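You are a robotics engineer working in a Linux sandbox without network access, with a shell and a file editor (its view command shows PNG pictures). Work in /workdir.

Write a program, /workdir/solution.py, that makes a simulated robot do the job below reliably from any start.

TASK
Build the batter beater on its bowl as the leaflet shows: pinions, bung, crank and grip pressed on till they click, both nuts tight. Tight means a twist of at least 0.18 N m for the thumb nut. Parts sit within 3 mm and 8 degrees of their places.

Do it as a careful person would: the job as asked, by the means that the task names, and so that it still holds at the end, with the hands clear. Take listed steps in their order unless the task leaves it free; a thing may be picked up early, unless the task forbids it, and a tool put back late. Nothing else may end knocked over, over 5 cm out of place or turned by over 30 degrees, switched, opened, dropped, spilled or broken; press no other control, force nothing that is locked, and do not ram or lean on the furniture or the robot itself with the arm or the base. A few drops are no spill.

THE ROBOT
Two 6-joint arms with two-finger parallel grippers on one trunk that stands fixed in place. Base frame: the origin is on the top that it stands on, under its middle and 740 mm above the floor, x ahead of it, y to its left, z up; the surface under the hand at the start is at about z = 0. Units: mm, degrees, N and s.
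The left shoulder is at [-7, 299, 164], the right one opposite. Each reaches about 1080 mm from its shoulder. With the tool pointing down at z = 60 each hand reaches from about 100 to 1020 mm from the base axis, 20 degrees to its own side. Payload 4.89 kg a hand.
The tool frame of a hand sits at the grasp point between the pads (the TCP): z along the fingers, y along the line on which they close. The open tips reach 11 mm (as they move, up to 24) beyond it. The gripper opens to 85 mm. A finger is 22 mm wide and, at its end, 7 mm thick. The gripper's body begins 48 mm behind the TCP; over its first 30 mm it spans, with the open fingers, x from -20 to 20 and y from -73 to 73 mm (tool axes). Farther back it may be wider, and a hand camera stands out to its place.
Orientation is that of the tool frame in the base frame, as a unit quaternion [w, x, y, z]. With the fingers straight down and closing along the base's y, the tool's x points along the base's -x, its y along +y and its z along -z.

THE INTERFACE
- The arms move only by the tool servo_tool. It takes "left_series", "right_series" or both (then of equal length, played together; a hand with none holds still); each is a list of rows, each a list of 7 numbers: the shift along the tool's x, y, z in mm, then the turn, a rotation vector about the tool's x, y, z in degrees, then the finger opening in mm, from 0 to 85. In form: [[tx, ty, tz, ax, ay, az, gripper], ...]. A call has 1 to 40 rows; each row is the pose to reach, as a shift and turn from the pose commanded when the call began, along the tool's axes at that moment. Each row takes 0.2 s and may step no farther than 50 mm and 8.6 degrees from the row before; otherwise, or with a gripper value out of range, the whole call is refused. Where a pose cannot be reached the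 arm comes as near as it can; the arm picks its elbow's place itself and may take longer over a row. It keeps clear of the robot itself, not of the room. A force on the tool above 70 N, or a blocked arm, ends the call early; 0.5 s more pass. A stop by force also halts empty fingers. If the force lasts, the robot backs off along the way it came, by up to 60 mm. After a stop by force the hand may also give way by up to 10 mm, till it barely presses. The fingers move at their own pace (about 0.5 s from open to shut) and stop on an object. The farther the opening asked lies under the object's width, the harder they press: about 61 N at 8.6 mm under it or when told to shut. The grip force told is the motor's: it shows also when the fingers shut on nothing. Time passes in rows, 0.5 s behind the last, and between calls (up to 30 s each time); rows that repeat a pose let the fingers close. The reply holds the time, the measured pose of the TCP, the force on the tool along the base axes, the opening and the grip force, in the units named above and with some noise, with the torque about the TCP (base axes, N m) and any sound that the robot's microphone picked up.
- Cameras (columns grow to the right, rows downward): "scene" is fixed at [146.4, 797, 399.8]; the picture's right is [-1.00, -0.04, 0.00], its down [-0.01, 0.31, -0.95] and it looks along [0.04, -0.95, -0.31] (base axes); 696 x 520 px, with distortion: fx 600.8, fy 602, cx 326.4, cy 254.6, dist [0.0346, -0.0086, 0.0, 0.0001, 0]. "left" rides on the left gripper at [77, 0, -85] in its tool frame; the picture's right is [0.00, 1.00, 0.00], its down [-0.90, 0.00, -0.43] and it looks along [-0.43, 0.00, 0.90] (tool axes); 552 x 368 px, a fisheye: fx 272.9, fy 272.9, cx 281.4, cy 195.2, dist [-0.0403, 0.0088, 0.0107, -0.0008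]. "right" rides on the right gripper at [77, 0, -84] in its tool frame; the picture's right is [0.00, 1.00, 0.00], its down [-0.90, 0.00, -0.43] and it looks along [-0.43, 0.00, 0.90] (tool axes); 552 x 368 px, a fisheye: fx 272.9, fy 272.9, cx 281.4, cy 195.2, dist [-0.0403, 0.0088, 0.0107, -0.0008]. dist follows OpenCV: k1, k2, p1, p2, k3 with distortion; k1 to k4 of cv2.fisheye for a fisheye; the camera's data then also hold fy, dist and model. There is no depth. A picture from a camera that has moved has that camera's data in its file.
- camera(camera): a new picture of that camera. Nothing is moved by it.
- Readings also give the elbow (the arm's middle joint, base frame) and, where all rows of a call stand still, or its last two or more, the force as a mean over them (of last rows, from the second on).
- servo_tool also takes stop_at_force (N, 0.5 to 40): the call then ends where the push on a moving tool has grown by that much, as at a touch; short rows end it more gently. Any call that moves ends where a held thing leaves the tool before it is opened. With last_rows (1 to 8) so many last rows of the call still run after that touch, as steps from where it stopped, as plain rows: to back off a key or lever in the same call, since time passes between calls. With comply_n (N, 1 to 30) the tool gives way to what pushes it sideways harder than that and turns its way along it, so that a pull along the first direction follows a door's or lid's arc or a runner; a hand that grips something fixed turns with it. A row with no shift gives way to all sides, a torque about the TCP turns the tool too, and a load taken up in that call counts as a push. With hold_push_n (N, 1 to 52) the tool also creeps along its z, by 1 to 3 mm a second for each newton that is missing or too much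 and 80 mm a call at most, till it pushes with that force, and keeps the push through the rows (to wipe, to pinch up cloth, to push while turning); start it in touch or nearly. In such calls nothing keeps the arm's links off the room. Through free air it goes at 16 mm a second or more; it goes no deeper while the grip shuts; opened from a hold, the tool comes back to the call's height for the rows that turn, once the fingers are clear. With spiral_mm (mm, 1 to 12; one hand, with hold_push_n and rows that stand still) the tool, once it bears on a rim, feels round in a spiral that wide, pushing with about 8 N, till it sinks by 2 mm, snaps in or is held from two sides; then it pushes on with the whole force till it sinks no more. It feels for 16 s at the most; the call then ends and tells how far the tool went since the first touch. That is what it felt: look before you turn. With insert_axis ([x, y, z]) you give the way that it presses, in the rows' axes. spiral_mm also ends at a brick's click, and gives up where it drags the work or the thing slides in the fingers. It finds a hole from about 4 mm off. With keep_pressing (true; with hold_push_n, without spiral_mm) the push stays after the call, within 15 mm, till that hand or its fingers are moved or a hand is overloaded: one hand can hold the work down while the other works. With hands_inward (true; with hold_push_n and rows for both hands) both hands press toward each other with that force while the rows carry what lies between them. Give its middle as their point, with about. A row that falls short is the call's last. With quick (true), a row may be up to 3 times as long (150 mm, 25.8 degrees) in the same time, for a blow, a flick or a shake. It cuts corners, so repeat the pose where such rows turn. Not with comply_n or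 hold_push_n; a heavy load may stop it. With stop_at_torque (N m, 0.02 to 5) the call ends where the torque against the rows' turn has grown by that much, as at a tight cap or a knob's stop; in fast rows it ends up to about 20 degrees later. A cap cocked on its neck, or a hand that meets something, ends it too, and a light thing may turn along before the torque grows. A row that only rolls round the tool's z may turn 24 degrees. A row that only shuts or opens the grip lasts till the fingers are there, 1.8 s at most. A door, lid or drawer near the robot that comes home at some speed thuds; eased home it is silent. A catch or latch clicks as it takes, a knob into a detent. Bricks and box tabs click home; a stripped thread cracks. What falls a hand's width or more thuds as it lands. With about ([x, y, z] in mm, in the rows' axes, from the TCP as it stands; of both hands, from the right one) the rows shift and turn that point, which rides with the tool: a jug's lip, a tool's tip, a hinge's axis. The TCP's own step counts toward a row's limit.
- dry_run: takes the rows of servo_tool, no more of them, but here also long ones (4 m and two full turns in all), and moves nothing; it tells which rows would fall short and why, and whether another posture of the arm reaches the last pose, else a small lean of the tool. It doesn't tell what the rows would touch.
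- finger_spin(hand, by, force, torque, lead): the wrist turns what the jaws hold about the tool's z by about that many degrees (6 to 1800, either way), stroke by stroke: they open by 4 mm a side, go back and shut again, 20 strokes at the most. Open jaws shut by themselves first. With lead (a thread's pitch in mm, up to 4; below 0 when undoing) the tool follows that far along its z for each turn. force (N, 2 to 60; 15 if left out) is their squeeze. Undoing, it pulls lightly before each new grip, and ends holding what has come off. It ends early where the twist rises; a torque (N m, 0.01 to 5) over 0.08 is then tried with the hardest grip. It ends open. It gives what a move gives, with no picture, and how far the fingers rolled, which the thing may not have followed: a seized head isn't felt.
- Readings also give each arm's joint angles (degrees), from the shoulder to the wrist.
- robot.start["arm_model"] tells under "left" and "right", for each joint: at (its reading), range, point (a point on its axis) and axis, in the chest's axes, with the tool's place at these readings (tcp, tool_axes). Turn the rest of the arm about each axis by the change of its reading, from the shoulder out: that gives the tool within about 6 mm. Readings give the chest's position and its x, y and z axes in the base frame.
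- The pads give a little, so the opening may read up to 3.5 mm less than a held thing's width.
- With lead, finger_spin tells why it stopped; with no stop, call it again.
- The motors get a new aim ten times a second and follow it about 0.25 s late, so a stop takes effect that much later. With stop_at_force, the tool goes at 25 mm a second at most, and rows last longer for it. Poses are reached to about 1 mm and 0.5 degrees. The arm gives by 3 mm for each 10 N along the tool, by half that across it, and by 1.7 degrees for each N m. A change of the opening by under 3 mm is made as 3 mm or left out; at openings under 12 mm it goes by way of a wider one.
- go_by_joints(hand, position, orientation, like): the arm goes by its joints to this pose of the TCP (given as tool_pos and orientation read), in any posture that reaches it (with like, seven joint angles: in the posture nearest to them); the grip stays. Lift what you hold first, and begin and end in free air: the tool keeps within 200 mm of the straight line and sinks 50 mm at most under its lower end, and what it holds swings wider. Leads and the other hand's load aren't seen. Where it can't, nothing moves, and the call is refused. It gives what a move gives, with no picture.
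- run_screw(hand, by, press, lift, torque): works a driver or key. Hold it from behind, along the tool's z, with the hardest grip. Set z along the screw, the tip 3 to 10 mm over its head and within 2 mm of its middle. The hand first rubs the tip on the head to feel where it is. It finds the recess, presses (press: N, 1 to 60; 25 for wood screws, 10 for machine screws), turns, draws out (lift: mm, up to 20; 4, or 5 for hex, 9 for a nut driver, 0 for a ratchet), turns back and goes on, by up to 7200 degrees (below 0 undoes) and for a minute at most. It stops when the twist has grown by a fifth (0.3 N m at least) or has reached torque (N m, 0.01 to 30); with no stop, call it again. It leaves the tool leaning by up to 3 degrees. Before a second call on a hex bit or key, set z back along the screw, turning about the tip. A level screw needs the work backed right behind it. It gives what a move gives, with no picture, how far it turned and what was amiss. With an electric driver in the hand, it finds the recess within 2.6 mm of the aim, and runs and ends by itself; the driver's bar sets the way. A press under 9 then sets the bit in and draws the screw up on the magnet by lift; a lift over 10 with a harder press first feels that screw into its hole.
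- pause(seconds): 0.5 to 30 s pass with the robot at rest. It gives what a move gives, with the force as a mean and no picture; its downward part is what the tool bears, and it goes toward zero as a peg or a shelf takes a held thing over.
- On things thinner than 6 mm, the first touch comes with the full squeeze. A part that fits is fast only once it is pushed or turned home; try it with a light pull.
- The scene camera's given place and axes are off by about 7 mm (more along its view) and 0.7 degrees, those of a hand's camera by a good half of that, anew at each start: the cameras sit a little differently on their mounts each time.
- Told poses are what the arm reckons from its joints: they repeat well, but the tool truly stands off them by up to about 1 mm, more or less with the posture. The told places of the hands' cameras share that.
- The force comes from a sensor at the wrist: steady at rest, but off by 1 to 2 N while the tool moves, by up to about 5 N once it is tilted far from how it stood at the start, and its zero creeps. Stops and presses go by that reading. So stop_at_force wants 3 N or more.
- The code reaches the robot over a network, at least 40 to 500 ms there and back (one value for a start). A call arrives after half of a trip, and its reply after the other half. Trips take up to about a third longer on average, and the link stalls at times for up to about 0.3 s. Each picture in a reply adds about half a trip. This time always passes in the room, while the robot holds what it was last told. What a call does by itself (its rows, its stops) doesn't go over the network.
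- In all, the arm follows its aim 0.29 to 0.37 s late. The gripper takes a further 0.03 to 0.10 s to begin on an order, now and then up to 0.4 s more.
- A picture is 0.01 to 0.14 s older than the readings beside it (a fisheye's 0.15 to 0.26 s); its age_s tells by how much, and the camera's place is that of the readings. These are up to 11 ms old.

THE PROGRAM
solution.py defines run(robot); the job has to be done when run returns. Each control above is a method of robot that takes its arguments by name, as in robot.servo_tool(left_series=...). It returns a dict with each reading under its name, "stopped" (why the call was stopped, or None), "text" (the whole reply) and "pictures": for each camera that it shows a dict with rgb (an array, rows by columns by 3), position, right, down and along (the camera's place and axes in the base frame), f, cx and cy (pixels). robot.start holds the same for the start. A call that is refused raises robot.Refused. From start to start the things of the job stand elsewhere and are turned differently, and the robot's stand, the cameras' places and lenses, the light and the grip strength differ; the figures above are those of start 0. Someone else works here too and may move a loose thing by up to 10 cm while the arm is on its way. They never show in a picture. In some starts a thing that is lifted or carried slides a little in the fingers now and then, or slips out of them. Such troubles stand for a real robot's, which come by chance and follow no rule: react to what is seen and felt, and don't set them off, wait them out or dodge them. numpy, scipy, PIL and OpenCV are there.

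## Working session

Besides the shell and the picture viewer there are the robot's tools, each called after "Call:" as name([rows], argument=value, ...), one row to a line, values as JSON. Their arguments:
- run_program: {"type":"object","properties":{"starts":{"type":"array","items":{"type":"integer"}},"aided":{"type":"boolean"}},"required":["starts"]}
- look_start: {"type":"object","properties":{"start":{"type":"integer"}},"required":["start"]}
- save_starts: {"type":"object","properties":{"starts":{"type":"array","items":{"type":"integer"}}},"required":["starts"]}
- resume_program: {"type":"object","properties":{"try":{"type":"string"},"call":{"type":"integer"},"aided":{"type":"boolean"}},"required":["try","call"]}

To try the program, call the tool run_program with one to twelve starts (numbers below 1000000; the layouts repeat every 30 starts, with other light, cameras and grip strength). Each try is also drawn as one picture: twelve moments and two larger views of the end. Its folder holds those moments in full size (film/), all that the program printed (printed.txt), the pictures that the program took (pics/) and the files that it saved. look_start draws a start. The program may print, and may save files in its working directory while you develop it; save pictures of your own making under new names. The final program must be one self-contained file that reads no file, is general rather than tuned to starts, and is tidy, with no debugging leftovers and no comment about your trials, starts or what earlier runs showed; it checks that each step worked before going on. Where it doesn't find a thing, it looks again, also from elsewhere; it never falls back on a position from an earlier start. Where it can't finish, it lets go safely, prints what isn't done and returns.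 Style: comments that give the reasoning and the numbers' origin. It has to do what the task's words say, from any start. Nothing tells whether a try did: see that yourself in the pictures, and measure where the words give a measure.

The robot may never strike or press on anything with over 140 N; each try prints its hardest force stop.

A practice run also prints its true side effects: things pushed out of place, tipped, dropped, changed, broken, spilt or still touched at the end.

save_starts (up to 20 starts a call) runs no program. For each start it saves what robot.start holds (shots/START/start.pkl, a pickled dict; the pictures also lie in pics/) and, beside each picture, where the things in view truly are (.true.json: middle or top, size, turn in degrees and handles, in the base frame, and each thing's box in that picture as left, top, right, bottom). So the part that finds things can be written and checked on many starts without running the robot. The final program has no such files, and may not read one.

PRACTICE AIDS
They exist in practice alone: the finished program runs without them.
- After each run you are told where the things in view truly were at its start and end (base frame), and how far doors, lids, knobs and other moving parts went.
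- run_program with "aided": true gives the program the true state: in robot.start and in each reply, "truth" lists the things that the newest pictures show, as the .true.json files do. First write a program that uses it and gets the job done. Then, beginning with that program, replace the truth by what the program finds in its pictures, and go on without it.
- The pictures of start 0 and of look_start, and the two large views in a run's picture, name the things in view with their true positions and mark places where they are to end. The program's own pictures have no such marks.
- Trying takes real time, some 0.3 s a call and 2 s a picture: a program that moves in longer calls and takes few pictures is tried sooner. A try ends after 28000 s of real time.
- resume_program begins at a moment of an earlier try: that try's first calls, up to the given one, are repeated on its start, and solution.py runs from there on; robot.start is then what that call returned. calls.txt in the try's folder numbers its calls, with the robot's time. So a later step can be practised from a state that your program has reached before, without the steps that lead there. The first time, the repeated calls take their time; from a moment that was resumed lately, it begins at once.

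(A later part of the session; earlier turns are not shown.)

```bash
cd /workdir && wc -l sol/*.py dev/log.py && cat sol/head.py sol/motion.py
```

```text
   54 sol/head.py
  103 sol/motion.py
  139 sol/shapes.py
  587 sol/task.py
  224 sol/vision.py
   80 dev/log.py
 1187 total
"""Build the batter beater on its bowl, in the leaflet's order."""
import math
from dataclasses import dataclass, field, replace

import cv2
import numpy as np
from scipy import fft
from scipy.spatial.transform import Rotation


class Trouble(Exception):
    """A step could not be done."""


# ---------------------------------------------------------------- geometry

def rigid(x=0.0, y=0.0, z=0.0, yaw=0.0):
    """4 x 4 pose of an upright thing."""
    c, s = math.cos(math.radians(yaw)), math.sin(math.radians(yaw))
    return np.array([[c, -s, 0, x], [s, c, 0, y], [0, 0, 1, z], [0, 0, 0, 1.0]])


def twist(six):
    """4 x 4 pose from a shift (mm) and a rotation vector (degrees)."""
    pose = np.eye(4)
    pose[:3, :3] = cv2.Rodrigues(np.radians(np.asarray(six[3:], float)))[0]
    pose[:3, 3] = six[:3]
    return pose


def apply(pose, points):
    return np.asarray(points, float) @ pose[:3, :3].T + pose[:3, 3]


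def yaw_of(pose):
    return math.degrees(math.atan2(pose[1, 0], pose[0, 0]))


def tilt_of(pose):
    return math.degrees(math.acos(np.clip(pose[2, 2], -1, 1)))


def wrap(angle, period=360.0):
    """The angle brought to within half a period of zero."""
    return (angle + period / 2) % period - period / 2


def heading(yaw):
    return np.array([math.cos(math.radians(yaw)), math.sin(math.radians(yaw))])


def apart(a, b):
    """Level distance between two poses."""
    return float(np.hypot(*(a[:2, 3] - b[:2, 3])))


# ---------------------------------------------------------------- the arms

FINGERS_DOWN = np.diag([-1.0, 1.0, -1.0])
ROUNDING = np.array([0.8, 0.8, 0.8, 0.4, 0.4, 0.4])
GIVE = 0.39  # mm that the command runs ahead of the tool for each N of push along it


def tool_frame(pose):
    """4 x 4 frame of [x, y, z, yaw, pitch, roll]; at zero angles the fingers point down, the camera is to -x."""
    frame = np.eye(4)
    frame[:3, :3] = Rotation.from_euler('ZYX', [pose[3], -pose[4], pose[5]], degrees=True).as_matrix() @ FINGERS_DOWN
    frame[:3, 3] = pose[:3]
    return frame


def tool_pose(frame, near_yaw):
    """The reverse of tool_frame, with the yaw counted on from near_yaw."""
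    yaw, pitch, roll = Rotation.from_matrix(frame[:3, :3] @ FINGERS_DOWN).as_euler('ZYX', degrees=True)
    return np.array([*frame[:3, 3], near_yaw + wrap(yaw - near_yaw), -pitch, roll])


class Arm:
    """Moves one hand through poses given in the base frame.

    servo_tool's rows count from the commanded pose, which is never told. `aim` stands in for it: it is reckoned on
    from the rows, and drawn toward the readings.
    """

    def __init__(self, robot, hand, yaw=0.0):
        self.robot, self.hand = robot, hand
        self.sounds = []
        self.opening = 85.0
        self.read(robot.start, yaw)
        self.aim = self.pose.copy()

    def read(self, reply, near_yaw):
        w, x, y, z = reply[self.hand + '_orientation']
        self.frame = np.eye(4)
        self.frame[:3, :3] = Rotation.from_quat([x, y, z, w]).as_matrix()
        self.frame[:3, 3] = reply[self.hand + '_tool_pos']
        self.pose = tool_pose(self.frame, near_yaw)
        self.gap, self.squeeze = reply[self.hand + '_finger_gap'], reply[self.hand + '_gripper_force']
        self.force = np.array(reply[self.hand + '_force'])
        self.moment = np.array(reply[self.hand + '_moment'])
        self.stopped = reply['stopped']
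        self.short = any('out of reach' in key for key in reply)
        if 'heard' in reply:
            self.sounds.append(reply['heard'])

    def path(self, way, step, turn):
        """Poses, each with its opening, at most step mm and turn degrees apart. A short waypoint keeps the remaining
        values; a bare number is a new opening, made while the hand stands still."""
        poses, a = [], np.r_[self.aim, self.opening]
        for point in way:
            b = np.r_[a[:6], point] if np.isscalar(point) else np.r_[point, a[len(point):]]
            count = max(1, math.ceil(np.linalg.norm(b[:3] - a[:3]) / step), math.ceil(np.linalg.norm(b[3:6] - a[3:6]) / turn))
            poses += [a + (b - a) * (i + 1) / count for i in range(count)]
            a = b
        return poses

    def rows(self, poses):
        back = np.linalg.inv(tool_frame(self.aim))
        steps = [back @ tool_frame(pose) for pose in poses]
        return {self.hand + '_series': [
            [*s[:3, 3].tolist(), *Rotation.from_matrix(s[:3, :3]).as_rotvec(degrees=True).tolist(), float(np.clip(pose[6], 0, 85))]
            for s, pose in zip(steps, poses)]}

    def reaches(self, *way):
        return self.robot.dry_run(**self.rows(self.path(way, 80, 30)))['text'].startswith('every row')

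    def move(self, *way, opening=None, step=40.0, turn=8.0, rest=0, **options):
        """Go through the waypoints, then rest for so many rows. True if nothing stopped the hand."""
        self.opening = self.opening if opening is None else opening
        poses = self.path(way or [self.aim], step, turn)
        poses += [poses[-1]] * rest
        while poses:
            # One call holds 40 rows, and its rotation vectors have to stay under half a turn.
            count = min(40, next((i for i, pose in enumerate(poses) if abs(pose[3] - self.aim[3]) > 170), 40))
            now, poses = poses[:count], poses[count:]
            reply = self.robot.servo_tool(**self.rows(now), **options)
            self.opening = now[-1][6]
            self.read(reply, (self.aim[3] + now[-1][3]) / 2)
            self.track(now[-1][:6], options)
            if self.stopped or self.short:
                return False
        return True

    def track(self, goal, options):
        """Bring the stand-in for the commanded pose up to date after a call."""
        push = self.force[2] if self.force[2] > 3 else 0.0
        # The arm stops at whole millimetres and half degrees, so an error up to that says little about the command.
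        # It is heeded in part after long moves, where it averages out, and not at all in fine ones.
        error, far = self.pose - goal, np.linalg.norm(goal[:3] - self.aim[:3]) > 30
        self.aim = self.pose - np.clip(error, -ROUNDING, ROUNDING) * (0.7 if far else 1)
        if push or 'hold_push_n' in options:
            self.aim[[0, 1, 4, 5]] = goal[[0, 1, 4, 5]]  # a pressing arm bends sideways and springs back
        if push or self.stopped or 'hold_push_n' in options:
            self.aim[2] = self.pose[2] - GIVE * push

    def to_height(self, z, **options):
        return self.move([*self.aim[:2], z], **options)
```

```bash
cd /workdir && sed -n 1,420p sol/task.py
```

```text
# ---------------------------------------------------------------- the leaflet

@dataclass
class Step:
    """Putting one part on. Places and heights are in the frame of the work: the bowl's, from step 4 the deck's."""
    shape: Shape
    place: tuple
    entry: float  # height of the part's origin at which it begins to go on
    seat: float  # and at which it sits
    width: float  # of the part where the jaws take it
    tips: float  # height of the fingertips over its origin
    yaw: float = -90.0  # of the hand, chosen so that the fingers pass what is on the deck by then
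    click: tuple = None  # to press it home: finger opening, shift away from the deck's middle, height of its top face


DECK_HEIGHT = 93.5  # the 88 mm bowl and the deck's plate
NUT_PITCH, NUT_TRAVEL = 1.0, 6.0  # M6 studs; the nut goes 6 mm from the thread's start to the bridge

ON_BOWL = [*(Step(WHISK, xy, 20, 4.5, 12.8, 67, 90) for xy in SOCKETS),
           Step(DECK, (0, 0), 125.5, DECK_HEIGHT, 12.1, 2, 180)]
ON_DECK = [*(Step(BUSH, xy, 19, -5.5, 19, 7.5) for xy in SOCKETS),
           Step(BUNG, FILLER, 0, -7, 23.5, 9, click=(0, 0, 17)),
           Step(WASHER, (0, 0), 21, 0, 21, 1.5, -125),
           Step(GEAR, (0, 0), 21, 8.7, 12.1, 20),
           *(Step(PINION, xy, 19, 8.5, 28, 2, click=(12, 3, 10.2)) for xy in SOCKETS),
           *(Step(POST, xy, 44.5, 0, 15.3, 10, -180) for xy in STUDS),
           Step(BRIDGE, (0, 0), 64.7, 27, 26, 1.5, -180),
           *(Step(NUT, xy, 44.5, 41.5, 25.2, 4) for xy in STUDS),
           Step(CRANK, (0, 0), 64.7, 52.5, 19.2, 2, click=(12, 0, 14)),
           Step(GRIP, CRANK_PIN, 76.3, 61, 23.6, 14, click=(0, 0, 33.3))]


# ---------------------------------------------------------------- the hands

SETTLE = 2  # rows of rest before a picture: the arm lags by 0.37 s and the picture by 0.26 s at most


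class Setback(Exception):
    """This attempt at a step failed; another may work."""


class Slipped(Setback):
    """The part has left the jaws."""


def persist(attempts, action, *arguments):
    for left in reversed(range(attempts)):
        try:
            return action(*arguments)
        except Setback as setback:
            if not left:
                raise Trouble(setback) from None
            print(f'Trying again: {setback}.')


def raised(pose, by):
    return rigid(z=by) @ pose


def upright(pose, z):
    return rigid(*pose[:2, 3], z, yaw_of(pose))


def clearance(tool, gap, things):
    """Least level distance from the things to a hand that comes straight down to this pose."""
    tip = tip_reach(gap)
    corners = [(11, gap / 2, tip), (11, gap / 2 + 9, tip), (11, gap / 2 + 16, tip - 20), (11, gap / 2 + 32, tip - 40),
               (20, 45, -48), (20, 73, -48)]  # finger, knuckle, linkage, body
    points = [(k * x, side * y, z) for x, y, z in corners for k in (-1, 0, 1) for side in (-1, 1)]
    points = apply(tool, points + [(x, y, -65) for x in (50, 75, 100) for y in (-20, 0, 20)])  # the camera
    least = np.inf
    for shape, pose in things:
        local = apply(np.linalg.inv(pose), points)[:, None]
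        gaps = np.linalg.norm(local[..., :2] - shape.solids[:, :2], axis=2) - shape.solids[:, 2]
        least = min(least, np.where(local[..., 2] < shape.solids[:, 4] + 2, gaps, np.inf).min())
    return least


class Hand(Arm):
    """An arm with its camera and with what it holds."""

    def __init__(self, robot, hand):
        super().__init__(robot, hand)
        self.side = 1 if hand == 'left' else -1
        self.yaw = -90.0 * self.side  # the middle of the yaws at which this wrist works over the kit
        self.mount = np.eye(4)
        self.load = None  # the Step of the part in the jaws
        self.held, self.source = np.eye(4), None  # its pose in the tool frame, and where it lay

    def pose_of(self, frame):
        return tool_pose(frame, 1.5 * self.yaw)

    def loads(self):
        return [(self.load.shape, self.frame @ self.held)] if self.load else []

    def hang(self):
        """How far the lowest of fingers and load is under the TCP."""
        return max([FINGER_TIP] + [self.pose[2] - pose[2, 3] - shape.bottom for shape, pose in self.loads()])

    def view(self):
        return View(self.robot.camera(camera=self.hand)['pictures'][self.hand], self.mount, self.frame, self.gap)

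    def look(self, *way, **options):
        self.move(*way, rest=SETTLE, **options)
        return self.view()

    def move(self, *way, **options):
        went = super().move(*way, **options)
        if self.load and self.gap < self.load.width - 5:
            name, self.load = self.load.shape.name, None
            raise Slipped(f'the {name} slipped out')
        return went

    def let_go(self):
        """Take the push off, so that the arm doesn't spring forward; then open the jaws and draw them clear."""
        self.load, (x, y, z) = None, self.aim[:3]
        eased = [[x, y, self.pose[2] + 0.3]] * 3 if self.force[2] > 3 else []
        self.move(*eased, self.gap + 8, [x, y, max(z, self.pose[2]) + 15], step=8)

    def parking_way(self):
        """From over the bowl to behind the own shoulder, where the other arm can reach across."""
        return [[x, y * self.side, z, self.yaw, 0, 0] for x, y, z in ((170, 110, 480), (100, 120, 620), (-20, 170, 680), (-130, 240, 680))]


# ---------------------------------------------------------------- the job

# Where a camera is held, in turn, to look for things: over the left board, the right board, and the top between them.
LEFT_BOARD, RIGHT_BOARD, MIDDLE = (130, 215), (130, -215), (190, 0)
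BOWL_ROOM = 163.0  # x of the bowl from which the deck and the hand clear the camera mast, whose bracket ends at x = 73
WHOLE_BOWL = round_part('bowl', [(73, 0, DECK_HEIGHT)])


class Job:
    def __init__(self, robot):
        self.left, self.right = Hand(robot, 'left'), Hand(robot, 'right')
        self.base, self.work = BOWL, None  # what parts are put on, and its pose
        self.built = []  # (shape, pose in the frame of the work)
        self.loose, self.survey_views = [], []  # (shape, pose) as last seen, and the pictures they were seen in
        self.to_do = ON_BOWL + ON_DECK
        self.screwed = 0.0  # how far the present nut has been run down

    # ---- getting about

    def top(self):
        """The height of the tallest thing: at first the whisks on their board."""
        tops = [self.work[2, 3] + pose[2, 3] + shape.top for shape, pose in self.built]
        return max(tops + [BOARD + WHISK.top if self.base is BOWL else DECK_HEIGHT + DECK.top])

    def route(self, hand, goal):
        """Waypoints up, across 25 mm over everything, and down to the goal."""
        high = max(self.top() + 25 + hand.hang(), goal[2])
        up = [[*hand.aim[:2], high]] if hand.aim[2] < high - 1 else []
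        return up + [[*goal[:2], high, *goal[3:]]] + [goal] * int(goal[2] < high - 1)

    def look_at(self, hand, xy, z, yaw=None, **options):
        """A picture with the camera, which sits 77 mm beside the TCP, nearly over xy."""
        yaw = hand.yaw if yaw is None else yaw
        return hand.look(*self.route(hand, [*(np.add(xy, 50 * heading(yaw))), z, yaw, 0, 0]), **options)

    # ---- finding things

    def calibrate(self, hand, deck):
        """Find how the camera sits, from pictures of the deck with the hand turned four ways."""
        views = [self.look_at(hand, deck[:2, 3], deck[2, 3] + height, hand.yaw * turn, opening=60)
                 for turn, height in ((1, 125), (1.5, 150), (2, 100), (2.35, 125))]
        deck = fit(DECK, deck, views, (5, 5, 0, 0, 0, 5), 12, mount_slack=(4, 4, 6, 0.6, 0.6, 0.6))
        if min(likeness(DECK, deck, [view]) for view in views) < DECK.least:
            hand.mount[:] = np.eye(4)
            return None
        return deck

    def prepare_camera(self, hand, height, sights):
        for xy in sights * 2:
            view = self.look_at(hand, xy, height + 210, opening=60)
            for _, deck in find(DECK, [view], [height], around(rigid(*xy), 160), count=2)[:1]:
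                deck = self.calibrate(hand, deck)
                if deck is not None:
                    return deck
        raise Trouble('the deck was not found')

    def survey(self, hand, xy):
        """Look for the parts that are still to go on, round xy and from three places."""
        self.survey_views = [self.look_at(hand, np.add(xy, offset), 215, opening=60) for offset in ((55, 15), (0, -40), (-45, 15))]
        kinds = {step.shape for step in self.to_do if (step in ON_BOWL) == (self.base is BOWL)}
        seen = [(score, shape, pose) for shape in kinds
                for score, pose in find(shape, self.survey_views, (BOARD, 0), around(rigid(*xy), 190))]
        # Where two finds overlap, the likelier one stands; the grip is wood on wood and looks a little like anything.
        self.loose = []
        for _, shape, pose in sorted(seen, key=lambda item: (item[1] is GRIP, -item[0])):
            room = sum(step.shape is shape for step in self.to_do) - sum(kind is shape for kind, _ in self.loose)
            if room and all(apart(pose, other) > 15 for _, other in self.loose) and apart(pose, self.work) > 70:
                self.loose.append((shape, pose))

    def locate(self, hand, shape):
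        """Where such a part was last seen; if nowhere, the boards and the top are searched."""
        boards = [LEFT_BOARD, RIGHT_BOARD] if shape in (WHISK, DECK, BRIDGE) else [RIGHT_BOARD, LEFT_BOARD]
        for xy in [None, boards[0], MIDDLE, np.add(boards[0], (40, 0))]:
            if xy is not None:
                self.survey(hand, xy)
            for kind, pose in self.loose:
                if kind is shape:
                    return pose
        raise Trouble(f'no {shape.name} was found')

    def model(self):
        return joined(DECK, self.built) if self.base is DECK else BOWL

    def parts_on(self):
        return [(shape, self.work @ pose) for shape, pose in self.built]

    def refit_work(self, hand, view, pose):
        """Take the pose of the work from this picture, if it shows it near the given one."""
        model, others = self.model(), hand.loads()
        pose = fit(model, upright(pose, DECK_HEIGHT * (self.base is DECK)), [view], (3, 3, 0.3, 0, 0, 1), 5, others)
        pose = max((pose @ rigid(yaw=yaw) for yaw in np.arange(-15, 16, 1.5)), key=lambda p: likeness(model, p, [view], others))
        pose = fit(model, pose, [view], (1, 1, 0.5, 0.1, 0.1, 1), 2.5, others)
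        if likeness(model, pose, [view], others) < model.least:
            return False
        # The bowl looks the same when turned half round; it keeps the yaw that is nearer to the last.
        yaw = 0 if self.work is None else yaw_of(self.work)
        self.work = pose @ rigid(yaw=180 * (self.base is BOWL and abs(wrap(yaw_of(pose) - yaw)) > 90))
        return True

    def search_work(self, hand, view, xy):
        model = self.model()
        seen = find(model, [view], [DECK_HEIGHT * (self.base is DECK) + model.bottom], around(rigid(*xy), 150), hand.loads(), 2)
        return any(self.refit_work(hand, view, pose) for _, pose in seen)

    def find_work(self, hand):
        """Search for the bowl, with what is on it, from high over the middle and then from either side."""
        for offset in ((0, 0), (0, 70), (0, -70), (70, 0)):
            xy = np.add(MIDDLE, offset)
            if self.search_work(hand, self.look_at(hand, xy, self.top() + 70 + hand.hang()), xy):
                return
        raise Trouble('the bowl was not found')

    def see_work(self, hand, view):
        """Bring the pose of the work up to date. False if it has moved, so that the hand isn't where it should be."""
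        before = self.work
        if not (self.refit_work(hand, view, before) or self.search_work(hand, view, before[:2, 3])):
            self.find_work(hand)
            return False
        return apart(before, self.work) < 4 and abs(wrap(yaw_of(before) - yaw_of(self.work))) < 4

    def whisk_lean(self, hand, view, socket):
        """How far a whisk's tip stands from the axis of its socket, in the frame of the work."""
        pose = self.work @ rigid(*socket, DECK_HEIGHT * (self.base is BOWL))
        seen = find(WHISK_TIP, [view], [pose[2, 3] + WHISK_TIP.bottom], around(pose, 6), hand.loads(), 4)
        return (np.linalg.inv(pose) @ seen[0][1])[:2, 3] if seen else np.zeros(2)

    def turned_part(self, hand, view, shape, span, slack):
        """The pose on the work of a built part that may have turned on its shaft by up to span degrees."""
        pose, others = self.work @ next(pose for kind, pose in self.built if kind is shape), hand.loads()
        pose = max((pose @ rigid(yaw=yaw) for yaw in np.arange(-span, span, 1.5)), key=lambda p: likeness(shape, p, [view], others))
        return np.linalg.inv(self.work) @ fit(shape, pose, [view], slack, others=others)

    # ---- taking a part

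    def grasp_frame(self, step, pose, yaw, pitch):
        """The tool frame that has the fingertips round the part, at the allowed yaw that is nearest to the given one."""
        if step.shape.period:
            yaw += wrap(yaw_of(pose) + step.yaw - yaw, step.shape.period)
        return tool_frame([*pose[:2, 3], pose[2, 3] + step.tips, yaw, pitch, 0]) @ rigid(z=-FINGER_TIP)

    def choose_grasp(self, hand, step, pose):
        """(yaw, pitch) that the arm reaches and that clears the neighbours; upright, unless the other arm's foot is in the way."""
        things = [(shape, place) for shape, place in self.loose if place is not pose]
        things += [(WHOLE_BOWL, upright(self.work, 0)), (self.model(), self.work), *self.parts_on()]
        options = []
        for pitch in (0, 5, -5, 10, -10):
            for turn in (1, 1.5, 2, 0.65, 2.35):
                frame = self.grasp_frame(step, pose, hand.yaw * turn, pitch)
                options.append((min(clearance(frame, step.width + 16, things), 3), frame))
        for room, frame in sorted(options, key=lambda option: -option[0]):
            goal = hand.pose_of(frame)
            if room > -2 and hand.reaches(*self.route(hand, goal)):
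                return goal[3], goal[4]
        raise Setback(f'the {step.shape.name} could not be reached')

    def take(self, hand, step):
        shape = step.shape
        pose = self.locate(hand, shape)
        yaw, pitch = self.choose_grasp(hand, step, pose)
        self.loose = [item for item in self.loose if item[1] is not pose]

        def goal(over):
            return hand.pose_of(raised(self.grasp_frame(step, pose, yaw, pitch), over))

        turns_by = 3 * bool(shape.period)
        views = [hand.look(*self.route(hand, goal(70)), opening=step.width + 16)]
        seen = find(shape, views, [pose[2, 3] + shape.bottom], around(pose, 5), count=3)
        if not seen:
            self.loose = []
            raise Setback(f'the {shape.name} was no longer there')
        pose = seen[0][1]
        if not hand.move(goal(60), goal(0), step=5, rest=SETTLE, stop_at_force=5):
            self.loose = []
            raise Setback(f'the fingers met something on their way to the {shape.name}')
        # Seen from two heights, the part's height comes out as well, and so its place along the fingers' width.
        views.append(hand.view())
        pose = fit(shape, pose, views, (1, 1, 1, 0.2, 0.2, turns_by), 3.5)
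        if likeness(shape, pose, views[1:]) < 0.6 * shape.least:
            self.loose = []
            raise Setback(f'the {shape.name} was not between the fingers')
        hand.move(*[goal(0)] * 3 * (np.linalg.norm(goal(0)[:3] - hand.pose[:3]) > 0.8), 0)
        if abs(hand.gap - step.width) > 3:
            hand.move(opening=step.width + 16)
            self.loose = []
            raise Setback(f'the jaws shut to {hand.gap:.1f} mm on the {shape.name}')
        # Of the part's like turns, the one is kept that puts the hand at step.yaw over the work.
        extra = hand.pose[3] - step.yaw - yaw_of(pose)
        pose = pose @ rigid(yaw=extra - (wrap(extra, shape.period) if shape.period else 0))
        held = np.linalg.inv(hand.frame) @ pose
        held[1, 3] = hand.held[1, 3]  # the jaws centre it as they did the last part
        hand.load, hand.source, hand.held = step, pose, held
        hand.to_height(hand.aim[2] + 25, step=10)

    def refit_load(self, hand, view):
        """Bring the pose of the part in the jaws up to date. It can slide and swing between the pads, but one picture
        hardly tells such moves apart, so each freer kind of move has to match it clearly better."""
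        shape, start = hand.load.shape, view.tool @ hand.held
        pads = view.tool @ rigid(z=FINGER_TIP - 4)
        turn = 1.5 * bool(shape.period)

        def best(acrosses, downs, swings, slack, handicap):
            poses = [pads @ twist([across, 0, down, 0, swing, 0]) @ np.linalg.inv(pads) @ start
                     for across in acrosses for down in downs for swing in swings]
            pose = fit(shape, max(poses, key=lambda p: likeness(shape, p, [view])), [view], slack, about=pads)
            return likeness(shape, pose, [view]) - handicap, pose

        _, pose = max(best([0], [0], [0], (0, 0.3, 0.4, 0, 0, turn), 0),
                      best([0], range(-8, 15), [0], (0, 0.3, 1, 0, 0, turn), 0.03),
                      best(range(-12, 13, 2), range(-6, 15, 2), [0], (1.5, 0.3, 1.5, 0, 0, turn), 0.15),
                      best(range(-9, 10, 3), range(0, 13, 3), range(-15, 16, 3), (1.5, 0.3, 1.5, 0.5, 2, turn), 0.2),
                      key=lambda option: option[0])
        hand.held = np.linalg.inv(view.tool) @ pose

    # ---- putting it on

    def tool_for(self, hand, place, z):
        """The hand's pose that has its part at this place and height on the work."""
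        return hand.pose_of(self.work @ raised(place, z) @ np.linalg.inv(hand.held))

    def height_of_load(self, hand):
        return (np.linalg.inv(self.work) @ hand.frame @ hand.held)[2, 3]

    def target(self, hand, view, step):
        """The part's place on the work, and its place for entering: they differ where the peg has play."""
        place = entry = rigid(*step.place)
        if step.shape is BUSH:
            entry = rigid(*self.whisk_lean(hand, view, step.place)) @ place
        elif step.shape is PINION:
            # It meshes with the drive gear as that stands: 18 teeth against 10.
            gear = self.turned_part(hand, view, GEAR, 10, (0.3, 0.3, 0.3, 0, 0, 2))
            place = entry = rigid(*self.whisk_lean(hand, view, step.place)) @ place @ rigid(yaw=-1.8 * wrap(yaw_of(gear), GEAR.period))
        elif step.shape is GRIP:
            crank = self.turned_part(hand, view, CRANK, 30, (0.3, 0.3, 0.7, 1.5, 1.5, 2))
            place = entry = rigid(*apply(crank, [*CRANK_PIN, CRANK.top])[:2])
        return place, entry

    def approach(self, hand, step):
        """Bring the part to 5 mm over its entry. Gives what target gives."""
        for _ in range(4):
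            over = self.top() + 25 - step.shape.bottom - self.work[2, 3]
            view = hand.look(*self.route(hand, self.tool_for(hand, rigid(*step.place), over)))
            self.refit_load(hand, view)
            if not self.see_work(hand, view):
                continue
            place, entry = self.target(hand, view, step)
            view = hand.look(self.tool_for(hand, entry, over - 5), self.tool_for(hand, entry, step.entry + 5), step=5, stop_at_force=5)
            self.refit_load(hand, view)
            if self.see_work(hand, view):
                return place, entry
        raise Setback('the work did not stand still')

    def approach_with_deck(self, hand, step, tips):
        """The deck hides the bowl from above, so the bowl is checked from the side, on the way there."""
        before = self.work
        aside = self.tool_for(hand, rigid(), self.top() + 40) + [0, 170, 0, 0, 0, 0]
        view = hand.look(*self.route(hand, aside))
        self.refit_load(hand, view)
        if not self.see_work(hand, view):
            raise Setback('the bowl has moved')
        self.work, entry = before, rigid(*tips)
        self.refit_load(hand, hand.look(*self.route(hand, self.tool_for(hand, entry, step.entry + 15))))
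        return rigid(), entry

    def line_up(self, hand, place, z):
        """Hold the part over its place. What the arm's rounding leaves is made up by leaning the tool a degree or so."""
        hand.move(self.tool_for(hand, place, z), step=5, stop_at_force=5)
        part = hand.frame @ hand.held
        miss = (self.work @ raised(place, z) - part)[:2, 3]
        if np.linalg.norm(miss) > 0.3:
            x, y = np.clip(np.degrees(miss / hand.hang()), -1.2, 1.2)
            leant = twist([0, 0, 0, y, -x, 0]) @ tool_frame(hand.aim)
            hand.move([*hand.aim[:3], *hand.pose_of(leant)[3:]])

    def lower(self, hand, place, height, end, margin):
        """Lower the part from height till it is within margin of end. Where it lands on a rim it is lifted and set
        down a little aside, in a sunflower's pattern: rubbing it about would drag the light bowl along."""
        shape, middle, tries = hand.load.shape, np.zeros(2), 0
        while tries < 16:
            aside = 0.42 * math.sqrt(tries)  # no point is more than 0.5 mm from a try, and the fits have that much play
            offset = middle + aside * heading(137.5 * tries)
            turn = (-1) ** tries * math.degrees(aside / shape.radius) * bool(shape.period)
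            self.line_up(hand, rigid(*offset) @ place @ rigid(yaw=turn), height + 2)
            hand.to_height(hand.aim[2] - (self.height_of_load(hand) - end + margin), step=2, stop_at_force=4)
            before, height, tries = height, self.height_of_load(hand), tries + 1
            if height < end + margin:
                return True
            if height < before - 4:  # past one rim and onto the next
                middle, tries = offset, 1
        return False

    def insert(self, hand, step, place, entry):
        """Where the peg leans, the part first catches its tip and then leads it upright."""
        height = step.entry + 1
        if entry is not place and self.lower(hand, entry, height, step.entry - 5, 2):
```

```bash
cd /workdir && sed -n 420,600p sol/task.py; cat dev/log.py
```

```text
        if entry is not place and self.lower(hand, entry, height, step.entry - 5, 2):
            height = self.height_of_load(hand) - 2
        # Until it is pressed, a part that clicks stays up to 4 mm over its seat.
        if not self.lower(hand, place, height, step.seat, min(5.5 if step.click else 3, 0.6 * (step.entry - step.seat))):
            raise Setback(f'the {step.shape.name} did not go on')

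    def put_back(self, hand):
        """Set the part down where it was taken."""
        shape, place, bottom = hand.load.shape, np.linalg.inv(self.work) @ hand.source, hand.source[2, 3] - self.work[2, 3]
        place = raised(place, -place[2, 3])
        hand.move(*self.route(hand, self.tool_for(hand, place, bottom + 25)))
        self.lower(hand, place, bottom + 20, bottom, 3)
        hand.let_go()
        hand.to_height(hand.aim[2] + 45, step=15)
        self.loose.append((shape, hand.source))

    def check_seat(self, hand, step, place):
        """Draw back and see the part on its seat. Gives its pose in the frame of the work."""
        shape, seat = step.shape, raised(place, step.seat)
        high = max(self.top(), self.work[2, 3] + step.seat + shape.top) + 25 + FINGER_TIP
        yaw = hand.aim[3]
        view = hand.look([*hand.aim[:2], high], [*(hand.aim[:2] + 25 * heading(yaw)), high + 10, yaw, 0, 0])
        if shape is DECK:
            self.base, self.built, seat = DECK, [], np.eye(4)
            self.see_work(hand, view)
            return seat
        self.built.append((shape, seat))
        self.see_work(hand, view)
        others = self.parts_on()[:-1]
        lean = 3 * (shape is WHISK)
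        pose = fit(shape, self.work @ seat, [view], (0.5, 0.5, 1.5, lean, lean, 3 * bool(shape.period)), 5 if lean else 3.5, others)
        if likeness(shape, pose, [view], others) < 0.6 * shape.least:
            self.built.pop()
            raise Setback(f'the {shape.name} was not seen on its seat')
        return np.linalg.inv(self.work) @ pose

    def press(self, hand, step, place):
        """Press the part home with the fingertips; in the jaws it would slide before it clicks."""
        opening, outward, top = step.click
        xy = place[:2, 3] * (1 + outward / max(np.linalg.norm(place[:2, 3]), 1))
        x, y, z = apply(self.work, [*xy, step.seat + top + FINGER_TIP])
        hand.move(*self.route(hand, [x, y, z + 12, yaw_of(self.work) + step.yaw, 0, 0]), opening=opening, step=25)
        if not hand.move([x, y, z + 7], [x, y, z - 3], step=2, stop_at_force=4) and hand.pose[2] < z + 6:
            for force in (20, 35, 45, 52):  # push fits take 5 to 45 N
                if 'snap' not in hand.sounds:
                    hand.move(rest=4, hold_push_n=force)
        hand.to_height(hand.pose[2] + 5, step=10)
        if 'snap' not in hand.sounds:
            raise Setback(f'the {step.shape.name} did not click')

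    def wring(self, hand):
        """Tighten the nut that has sat down. The twist grows by 0.011 N m a degree till the whole bowl turns along, at
        about 0.015 N m for each N that presses it down; the pads hold a press of up to half their squeeze."""
        press = float(np.clip(0.4 * hand.squeeze, 15, 22))
        hand.move(rest=4, hold_push_n=press)
        twists = [0.0]
        while len(twists) < 14 and max(twists) < 0.28 and sum(value > 0.18 for value in twists) < 4:
            hand.move([*hand.aim[:3], hand.aim[3] - 4], turn=2, rest=2, hold_push_n=press)
            twists.append(hand.moment[2])
        return max(twists) > 0.23 or sum(value > 0.2 for value in twists) > 2  # one reading scatters by 0.02

    def tighten(self, hand, step, place):
        """Run the nut down in strokes of the wrist and tighten it."""
        x, y, z = apply(self.work, [*place[:2, 3], step.seat + step.tips + FINGER_TIP])
        first, last, opening = -55, -222, step.width + 8  # the wrist's free range over the deck
        hand.move(*self.route(hand, [x, y, z + 20, first, 0, 0]), opening=opening)
        if not hand.move([x, y, z], step=5, stop_at_force=5):
            raise Setback('the fingers met something on their way to the thumb nut')
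        seated = False
        while self.screwed < NUT_TRAVEL + 3:
            down = [x, y, z - min(self.screwed, NUT_TRAVEL)]
            hand.move([*hand.aim[:2], down[2]], opening, [*down, hand.aim[3], 0, 0], *[[*down, first]] * 2, 0, turn=20)
            if abs(hand.gap - step.width) > 3:
                hand.let_go()
                raise Setback('the thumb nut was not between the jaws')
            if seated and self.wring(hand):
                hand.let_go()
                self.built[-1] = NUT, raised(place, step.seat - NUT_TRAVEL)
                return
            # A stop by torque comes 0.25 s late, so the last turn is made slowly.
            seated = not hand.move([*hand.aim[:3], last], turn=20 if self.screwed < NUT_TRAVEL - 0.7 else 8, hold_push_n=7, stop_at_torque=0.1)
            self.screwed += NUT_PITCH * (first - hand.pose[3]) / 360
        hand.let_go()
        raise Trouble('a thumb nut did not come tight')

    def make_room(self, hand):
        """Draw the bowl forward, away from the mast, with the shut fingers on the inside of its front wall."""
        for _ in range(3):
            self.see_work(hand, self.look_at(hand, self.work[:2, 3], 190))
            x, y = self.work[:2, 3]
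            if x > BOWL_ROOM - 5:
                return
            # With their tips at z = 72 the fingers meet the wall 58.4 mm from the bowl's axis.
            hand.move(*self.route(hand, [x + 45, y, 130, 90, 0, 0]), opening=0)
            if hand.to_height(72 + FINGER_TIP, step=5, stop_at_force=5):
                hand.move([BOWL_ROOM + 58.4, y], step=4, stop_at_force=10)
                hand.move([hand.aim[0] - 10, y], step=10)

    def put_on(self, hand, step):
        """Fetch the part and set it on its seat. Gives its place."""
        if hand.load:
            self.put_back(hand)  # taken anew, it sits in the jaws as it should
        tips = None
        if step.shape is DECK:
            view = self.look_at(hand, self.work[:2, 3] - 50 * heading(yaw_of(self.work) + step.yaw), 190, yaw_of(self.work) + step.yaw, opening=60)
            self.see_work(hand, view)
            tips = np.mean([self.whisk_lean(hand, view, xy) for xy in SOCKETS], 0)
        self.take(hand, step)
        hand.sounds.clear()
        place = rigid(*step.place)
        try:
            place, entry = self.approach(hand, step) if tips is None else self.approach_with_deck(hand, step, tips)
            self.insert(hand, step, place, entry)
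        except Slipped:
            if apart(hand.frame, self.work @ place) > 10:
                raise
            # From just over its place it may well have dropped onto its seat.
        hand.let_go()
        self.check_seat(hand, step, place)
        return place

    def fasten(self, hand, step, place):
        try:
            if step.shape is NUT:
                self.tighten(hand, step, place)
            elif step.click and 'snap' not in hand.sounds:
                self.press(hand, step, place)
        except Setback:
            self.see_work(hand, self.look_at(hand, self.work[:2, 3], self.top() + 70))
            raise

    def do(self, hand, steps):
        for step in steps:
            place, self.screwed = persist(6, self.put_on, hand, step), 0.0
            persist(3, self.fasten, hand, step, place)
            self.to_do = self.to_do[1:]

    def build(self):
        """The right arm does what lies on the left board and the left arm the rest, since neither can fold to reach
        in front of its own shoulder."""
        left, right = self.left, self.right
        for hand in (left, right):
            hand.to_height(max(360, hand.aim[2]))
        left.move([330, 150, 380, -45, 0, 0], [260, 180, 400, -60], *left.parking_way())
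        right.move([330, -400, 380, 20, 0, 0], [260, -180, 340, 60], [200, 0, 260, 90])
        self.prepare_camera(right, BOARD, [(90, 215), (150, 290), (150, 140)])
        self.find_work(right)
        self.make_room(right)
        self.do(right, ON_BOWL)
        right.move(*self.route(right, [170, -60, 260, 90, 0, 0]), *right.parking_way())
        left.move(*left.parking_way()[-2::-1], [200, 0, 320])
        self.work = self.prepare_camera(left, DECK_HEIGHT + DECK.bottom, [self.work[:2, 3], MIDDLE])
        self.loose = []
        self.do(left, ON_DECK)
        self.look_at(left, self.work[:2, 3], 300, opening=60)


def run(robot):
    job = Job(robot)
    try:
        job.build()
    except (Trouble, robot.Refused) as trouble:
        for hand in (job.left, job.right):
            if hand.load:
                job.put_back(hand)
        print(f'Stopped: {trouble}. Not done:', ', '.join(step.shape.name for step in job.to_do))
    else:
        print('The batter beater is built.')


# ---- development only
import pickle as _pickle, traceback as _tb, builtins as _b
_LOG = open('log.txt', 'w', buffering=1)
def _log(*a): _b.print(*a, file=_LOG)
def print(*a): _b.print(f"[{_STATE['t']:.0f}s #{_STATE['n']} p{_STATE['pics']}]", *a); _log('PRINT', *a)
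def _six(T): return np.round(np.r_[T[:3, 3], Rotation.from_matrix(T[:3, :3]).as_euler('xyz', degrees=True)], 2).tolist()
_move = Arm.move
def _logged(self, *way, **kw):
    ok = _move(self, *way, **kw)
    way = [w for w in way if not np.isscalar(w)]
    goal = np.r_[way[-1], [np.nan]*(6-len(way[-1]))] if way else np.full(6, np.nan)
    err = [round(float(e), 1) for e in self.pose-goal if e == e]
    opts = {k: round(v, 2) for k, v in kw.items() if k not in ('step', 'turn', 'rest')}
    _log(f"  {self.hand[0]} {_STATE['t']:.0f}s #{_STATE['n']}", np.round(self.pose, 1).tolist(), 'err', err, 'F', self.force.tolist(), 'Mz', self.moment[2], 'gap', self.gap, _STATE['gf'].get(self.hand), opts or '', _STATE['extra'] or '', 'STOP' if self.stopped else '')
    return ok
Arm.move = _logged
_STATE = dict(t=0, n=0, pics=0, gf={}, extra=None, truth=None, tool={}, gap={}, job=None)
class _Spy:
    def __init__(self, robot): self._r = robot
    def __getattr__(self, name):
        f = getattr(self._r, name)
        if name not in ('servo_tool', 'camera', 'dry_run', 'pause', 'finger_spin', 'go_by_joints'): return f
        def call(**kw):
            rep = f(**kw); _STATE['n'] += 1
            if 'time_s' in rep: _STATE['t'] = rep['time_s']
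            if name == 'dry_run': _log('  dry', rep['text'][:90])
            if 'left_gripper_force' in rep and name != 'camera':
                for h in ('left', 'right'):
                    _STATE['gf'][h] = rep[h+'_gripper_force']; _STATE['tool'][h] = rep[h+'_tool_pos'], rep[h+'_orientation']; _STATE['gap'][h] = rep[h+'_finger_gap']
                skip = ('text', 'pictures', 'truth', 'chest axes', 'chest position', 'stopped', 'head pan, tilt')
                _STATE['extra'] = {k[:16]: ('force' if isinstance(v, str) and 'changed by as much' in v else str(v)[:80]) for k, v in rep.items() if k not in skip and not k.startswith(('left_', 'right_', 'time')) and 'allow a turn' not in k}
            if name == "camera" and kw["camera"] != "scene":
                h = kw['camera']; d = dict(rep['pictures'][h]); t = rep.get('truth')
                _STATE['truth'] = d['truth'] = (t['things'] if isinstance(t, dict) else t) or []
                d['tool'] = _STATE['tool'].get(h); d['gap'] = _STATE['gap'].get(h); d['hand'] = h; d['call'] = _STATE['n']
                j = _STATE['job']
                if j:
                    H = getattr(j, h); d['mount'] = H.mount.copy(); d['work'] = j.work; d['held'] = H.held if H.load else None; d['load'] = H.load and H.load.shape.name
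                    d['built'] = [(s.name, p) for s, p in j.built]; d['base'] = j.base.name; d['todo'] = len(j.to_do); d['mounts'] = j.left.mount.copy(), j.right.mount.copy()
                d['png'] = cv2.imencode('.png', d.pop('rgb'))[1]
                _pickle.dump(d, open(f"p{_STATE['pics']:03d}.pkl", 'wb')); _log(f"  pic p{_STATE['pics']:03d} #{_STATE['n']}"); _STATE['pics'] += 1
            return rep
        return call
def _wrap(cls, name, before=None, after=None):
    f = getattr(cls, name)
    def g(self, *a, **k):
        if before: _log(before(self, *a, **k))
        r = f(self, *a, **k)
        if after: _log(after(self, r, *a, **k))
        return r
    setattr(cls, name, g)
_like = likeness
def likeness(shape, pose, views, others=()):
    _STATE['like'] = r = _like(shape, pose, views, others); return r
_find = find
def find(*a, **k):
    r = _find(*a, **k); _STATE['found'] = [round(float(x[0]), 2) for x in r]; return r
def _tr(name): return [(t['centre'], t['yaw'], t['tilt']) for t in _STATE['truth'] or [] if name in t['name']]
_init = Job.__init__
def _ji(self, robot): _init(self, robot); _STATE['job'] = self
Job.__init__ = _ji
_wrap(Job, 'put_on', lambda s, h, st: f'==== {st.shape.name} {st.place} t={_STATE["t"]:.0f} #{_STATE["n"]}')
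for _n in ('take', 'approach', 'press', 'tighten', 'make_room', 'find_work', 'wring', 'put_back', 'search_work'): _wrap(Job, _n, lambda *a, _n=_n, **k: f'-- {_n}')
_wrap(Job, 'insert', lambda *a: '-- insert', lambda s, r, h, st, *a: f'* inserted {st.shape.name} height {s.height_of_load(h):.1f} seat {st.seat}')
_wrap(Job, 'calibrate', None, lambda s, r, h, d: f'* calibrated {_six(h.mount)} deck {r is not None and _six(r)} {_tr("deck")}')
_wrap(Job, 'survey', None, lambda s, r, *a: '* survey ' + ' | '.join(f'{k.name} {np.round(p[:3,3],1).tolist()} {yaw_of(p):.0f} {_like(k, p, s.survey_views):.2f}' for k, p in s.loose))
_wrap(Job, 'refit_work', None, lambda s, r, *a: f'* work {r} {s.work is not None and _six(s.work)} like {_STATE["like"]:.2f} {_tr("deck" if s.base is DECK else "bowl")}')
_wrap(Job, 'refit_load', None, lambda s, r, h, v: f'* held {_six(np.diag([1., -1, -1, 1]) @ h.held)} like {_like(h.load.shape, v.tool @ h.held, [v]):.2f}')
_wrap(Job, 'whisk_lean', None, lambda s, r, *a: f'* peg {np.round(r, 2)} {_STATE["found"]}')
_wrap(Job, 'turned_part', None, lambda s, r, *a: f'* turned {_six(r)}')
_wrap(Job, 'wring', None, lambda s, r, *a: f'* wrung {r}')
_wrap(Job, 'choose_grasp', None, lambda s, r, *a: f'* grasp {np.round(r, 1)}')
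_wrap(Job, 'check_seat', None, lambda s, r, h, st, pl: f'* seat {st.shape.name} {_six(r)} like {_STATE["like"]:.2f} {_tr(st.shape.name.split()[-1])}')
_wrap(Job, 'line_up', None, lambda s, r, h, pl, z: f'  lined {np.round(pl[:2, 3], 2)} miss {np.round((np.linalg.inv(s.work) @ h.frame @ h.held)[:2, 3] - pl[:2, 3], 2)} z {z:.1f}')
_run = run
def run(robot):
    try: _run(_Spy(robot))
    except Exception: _log(_tb.format_exc()); _b.print(_tb.format_exc()[-600:])
```

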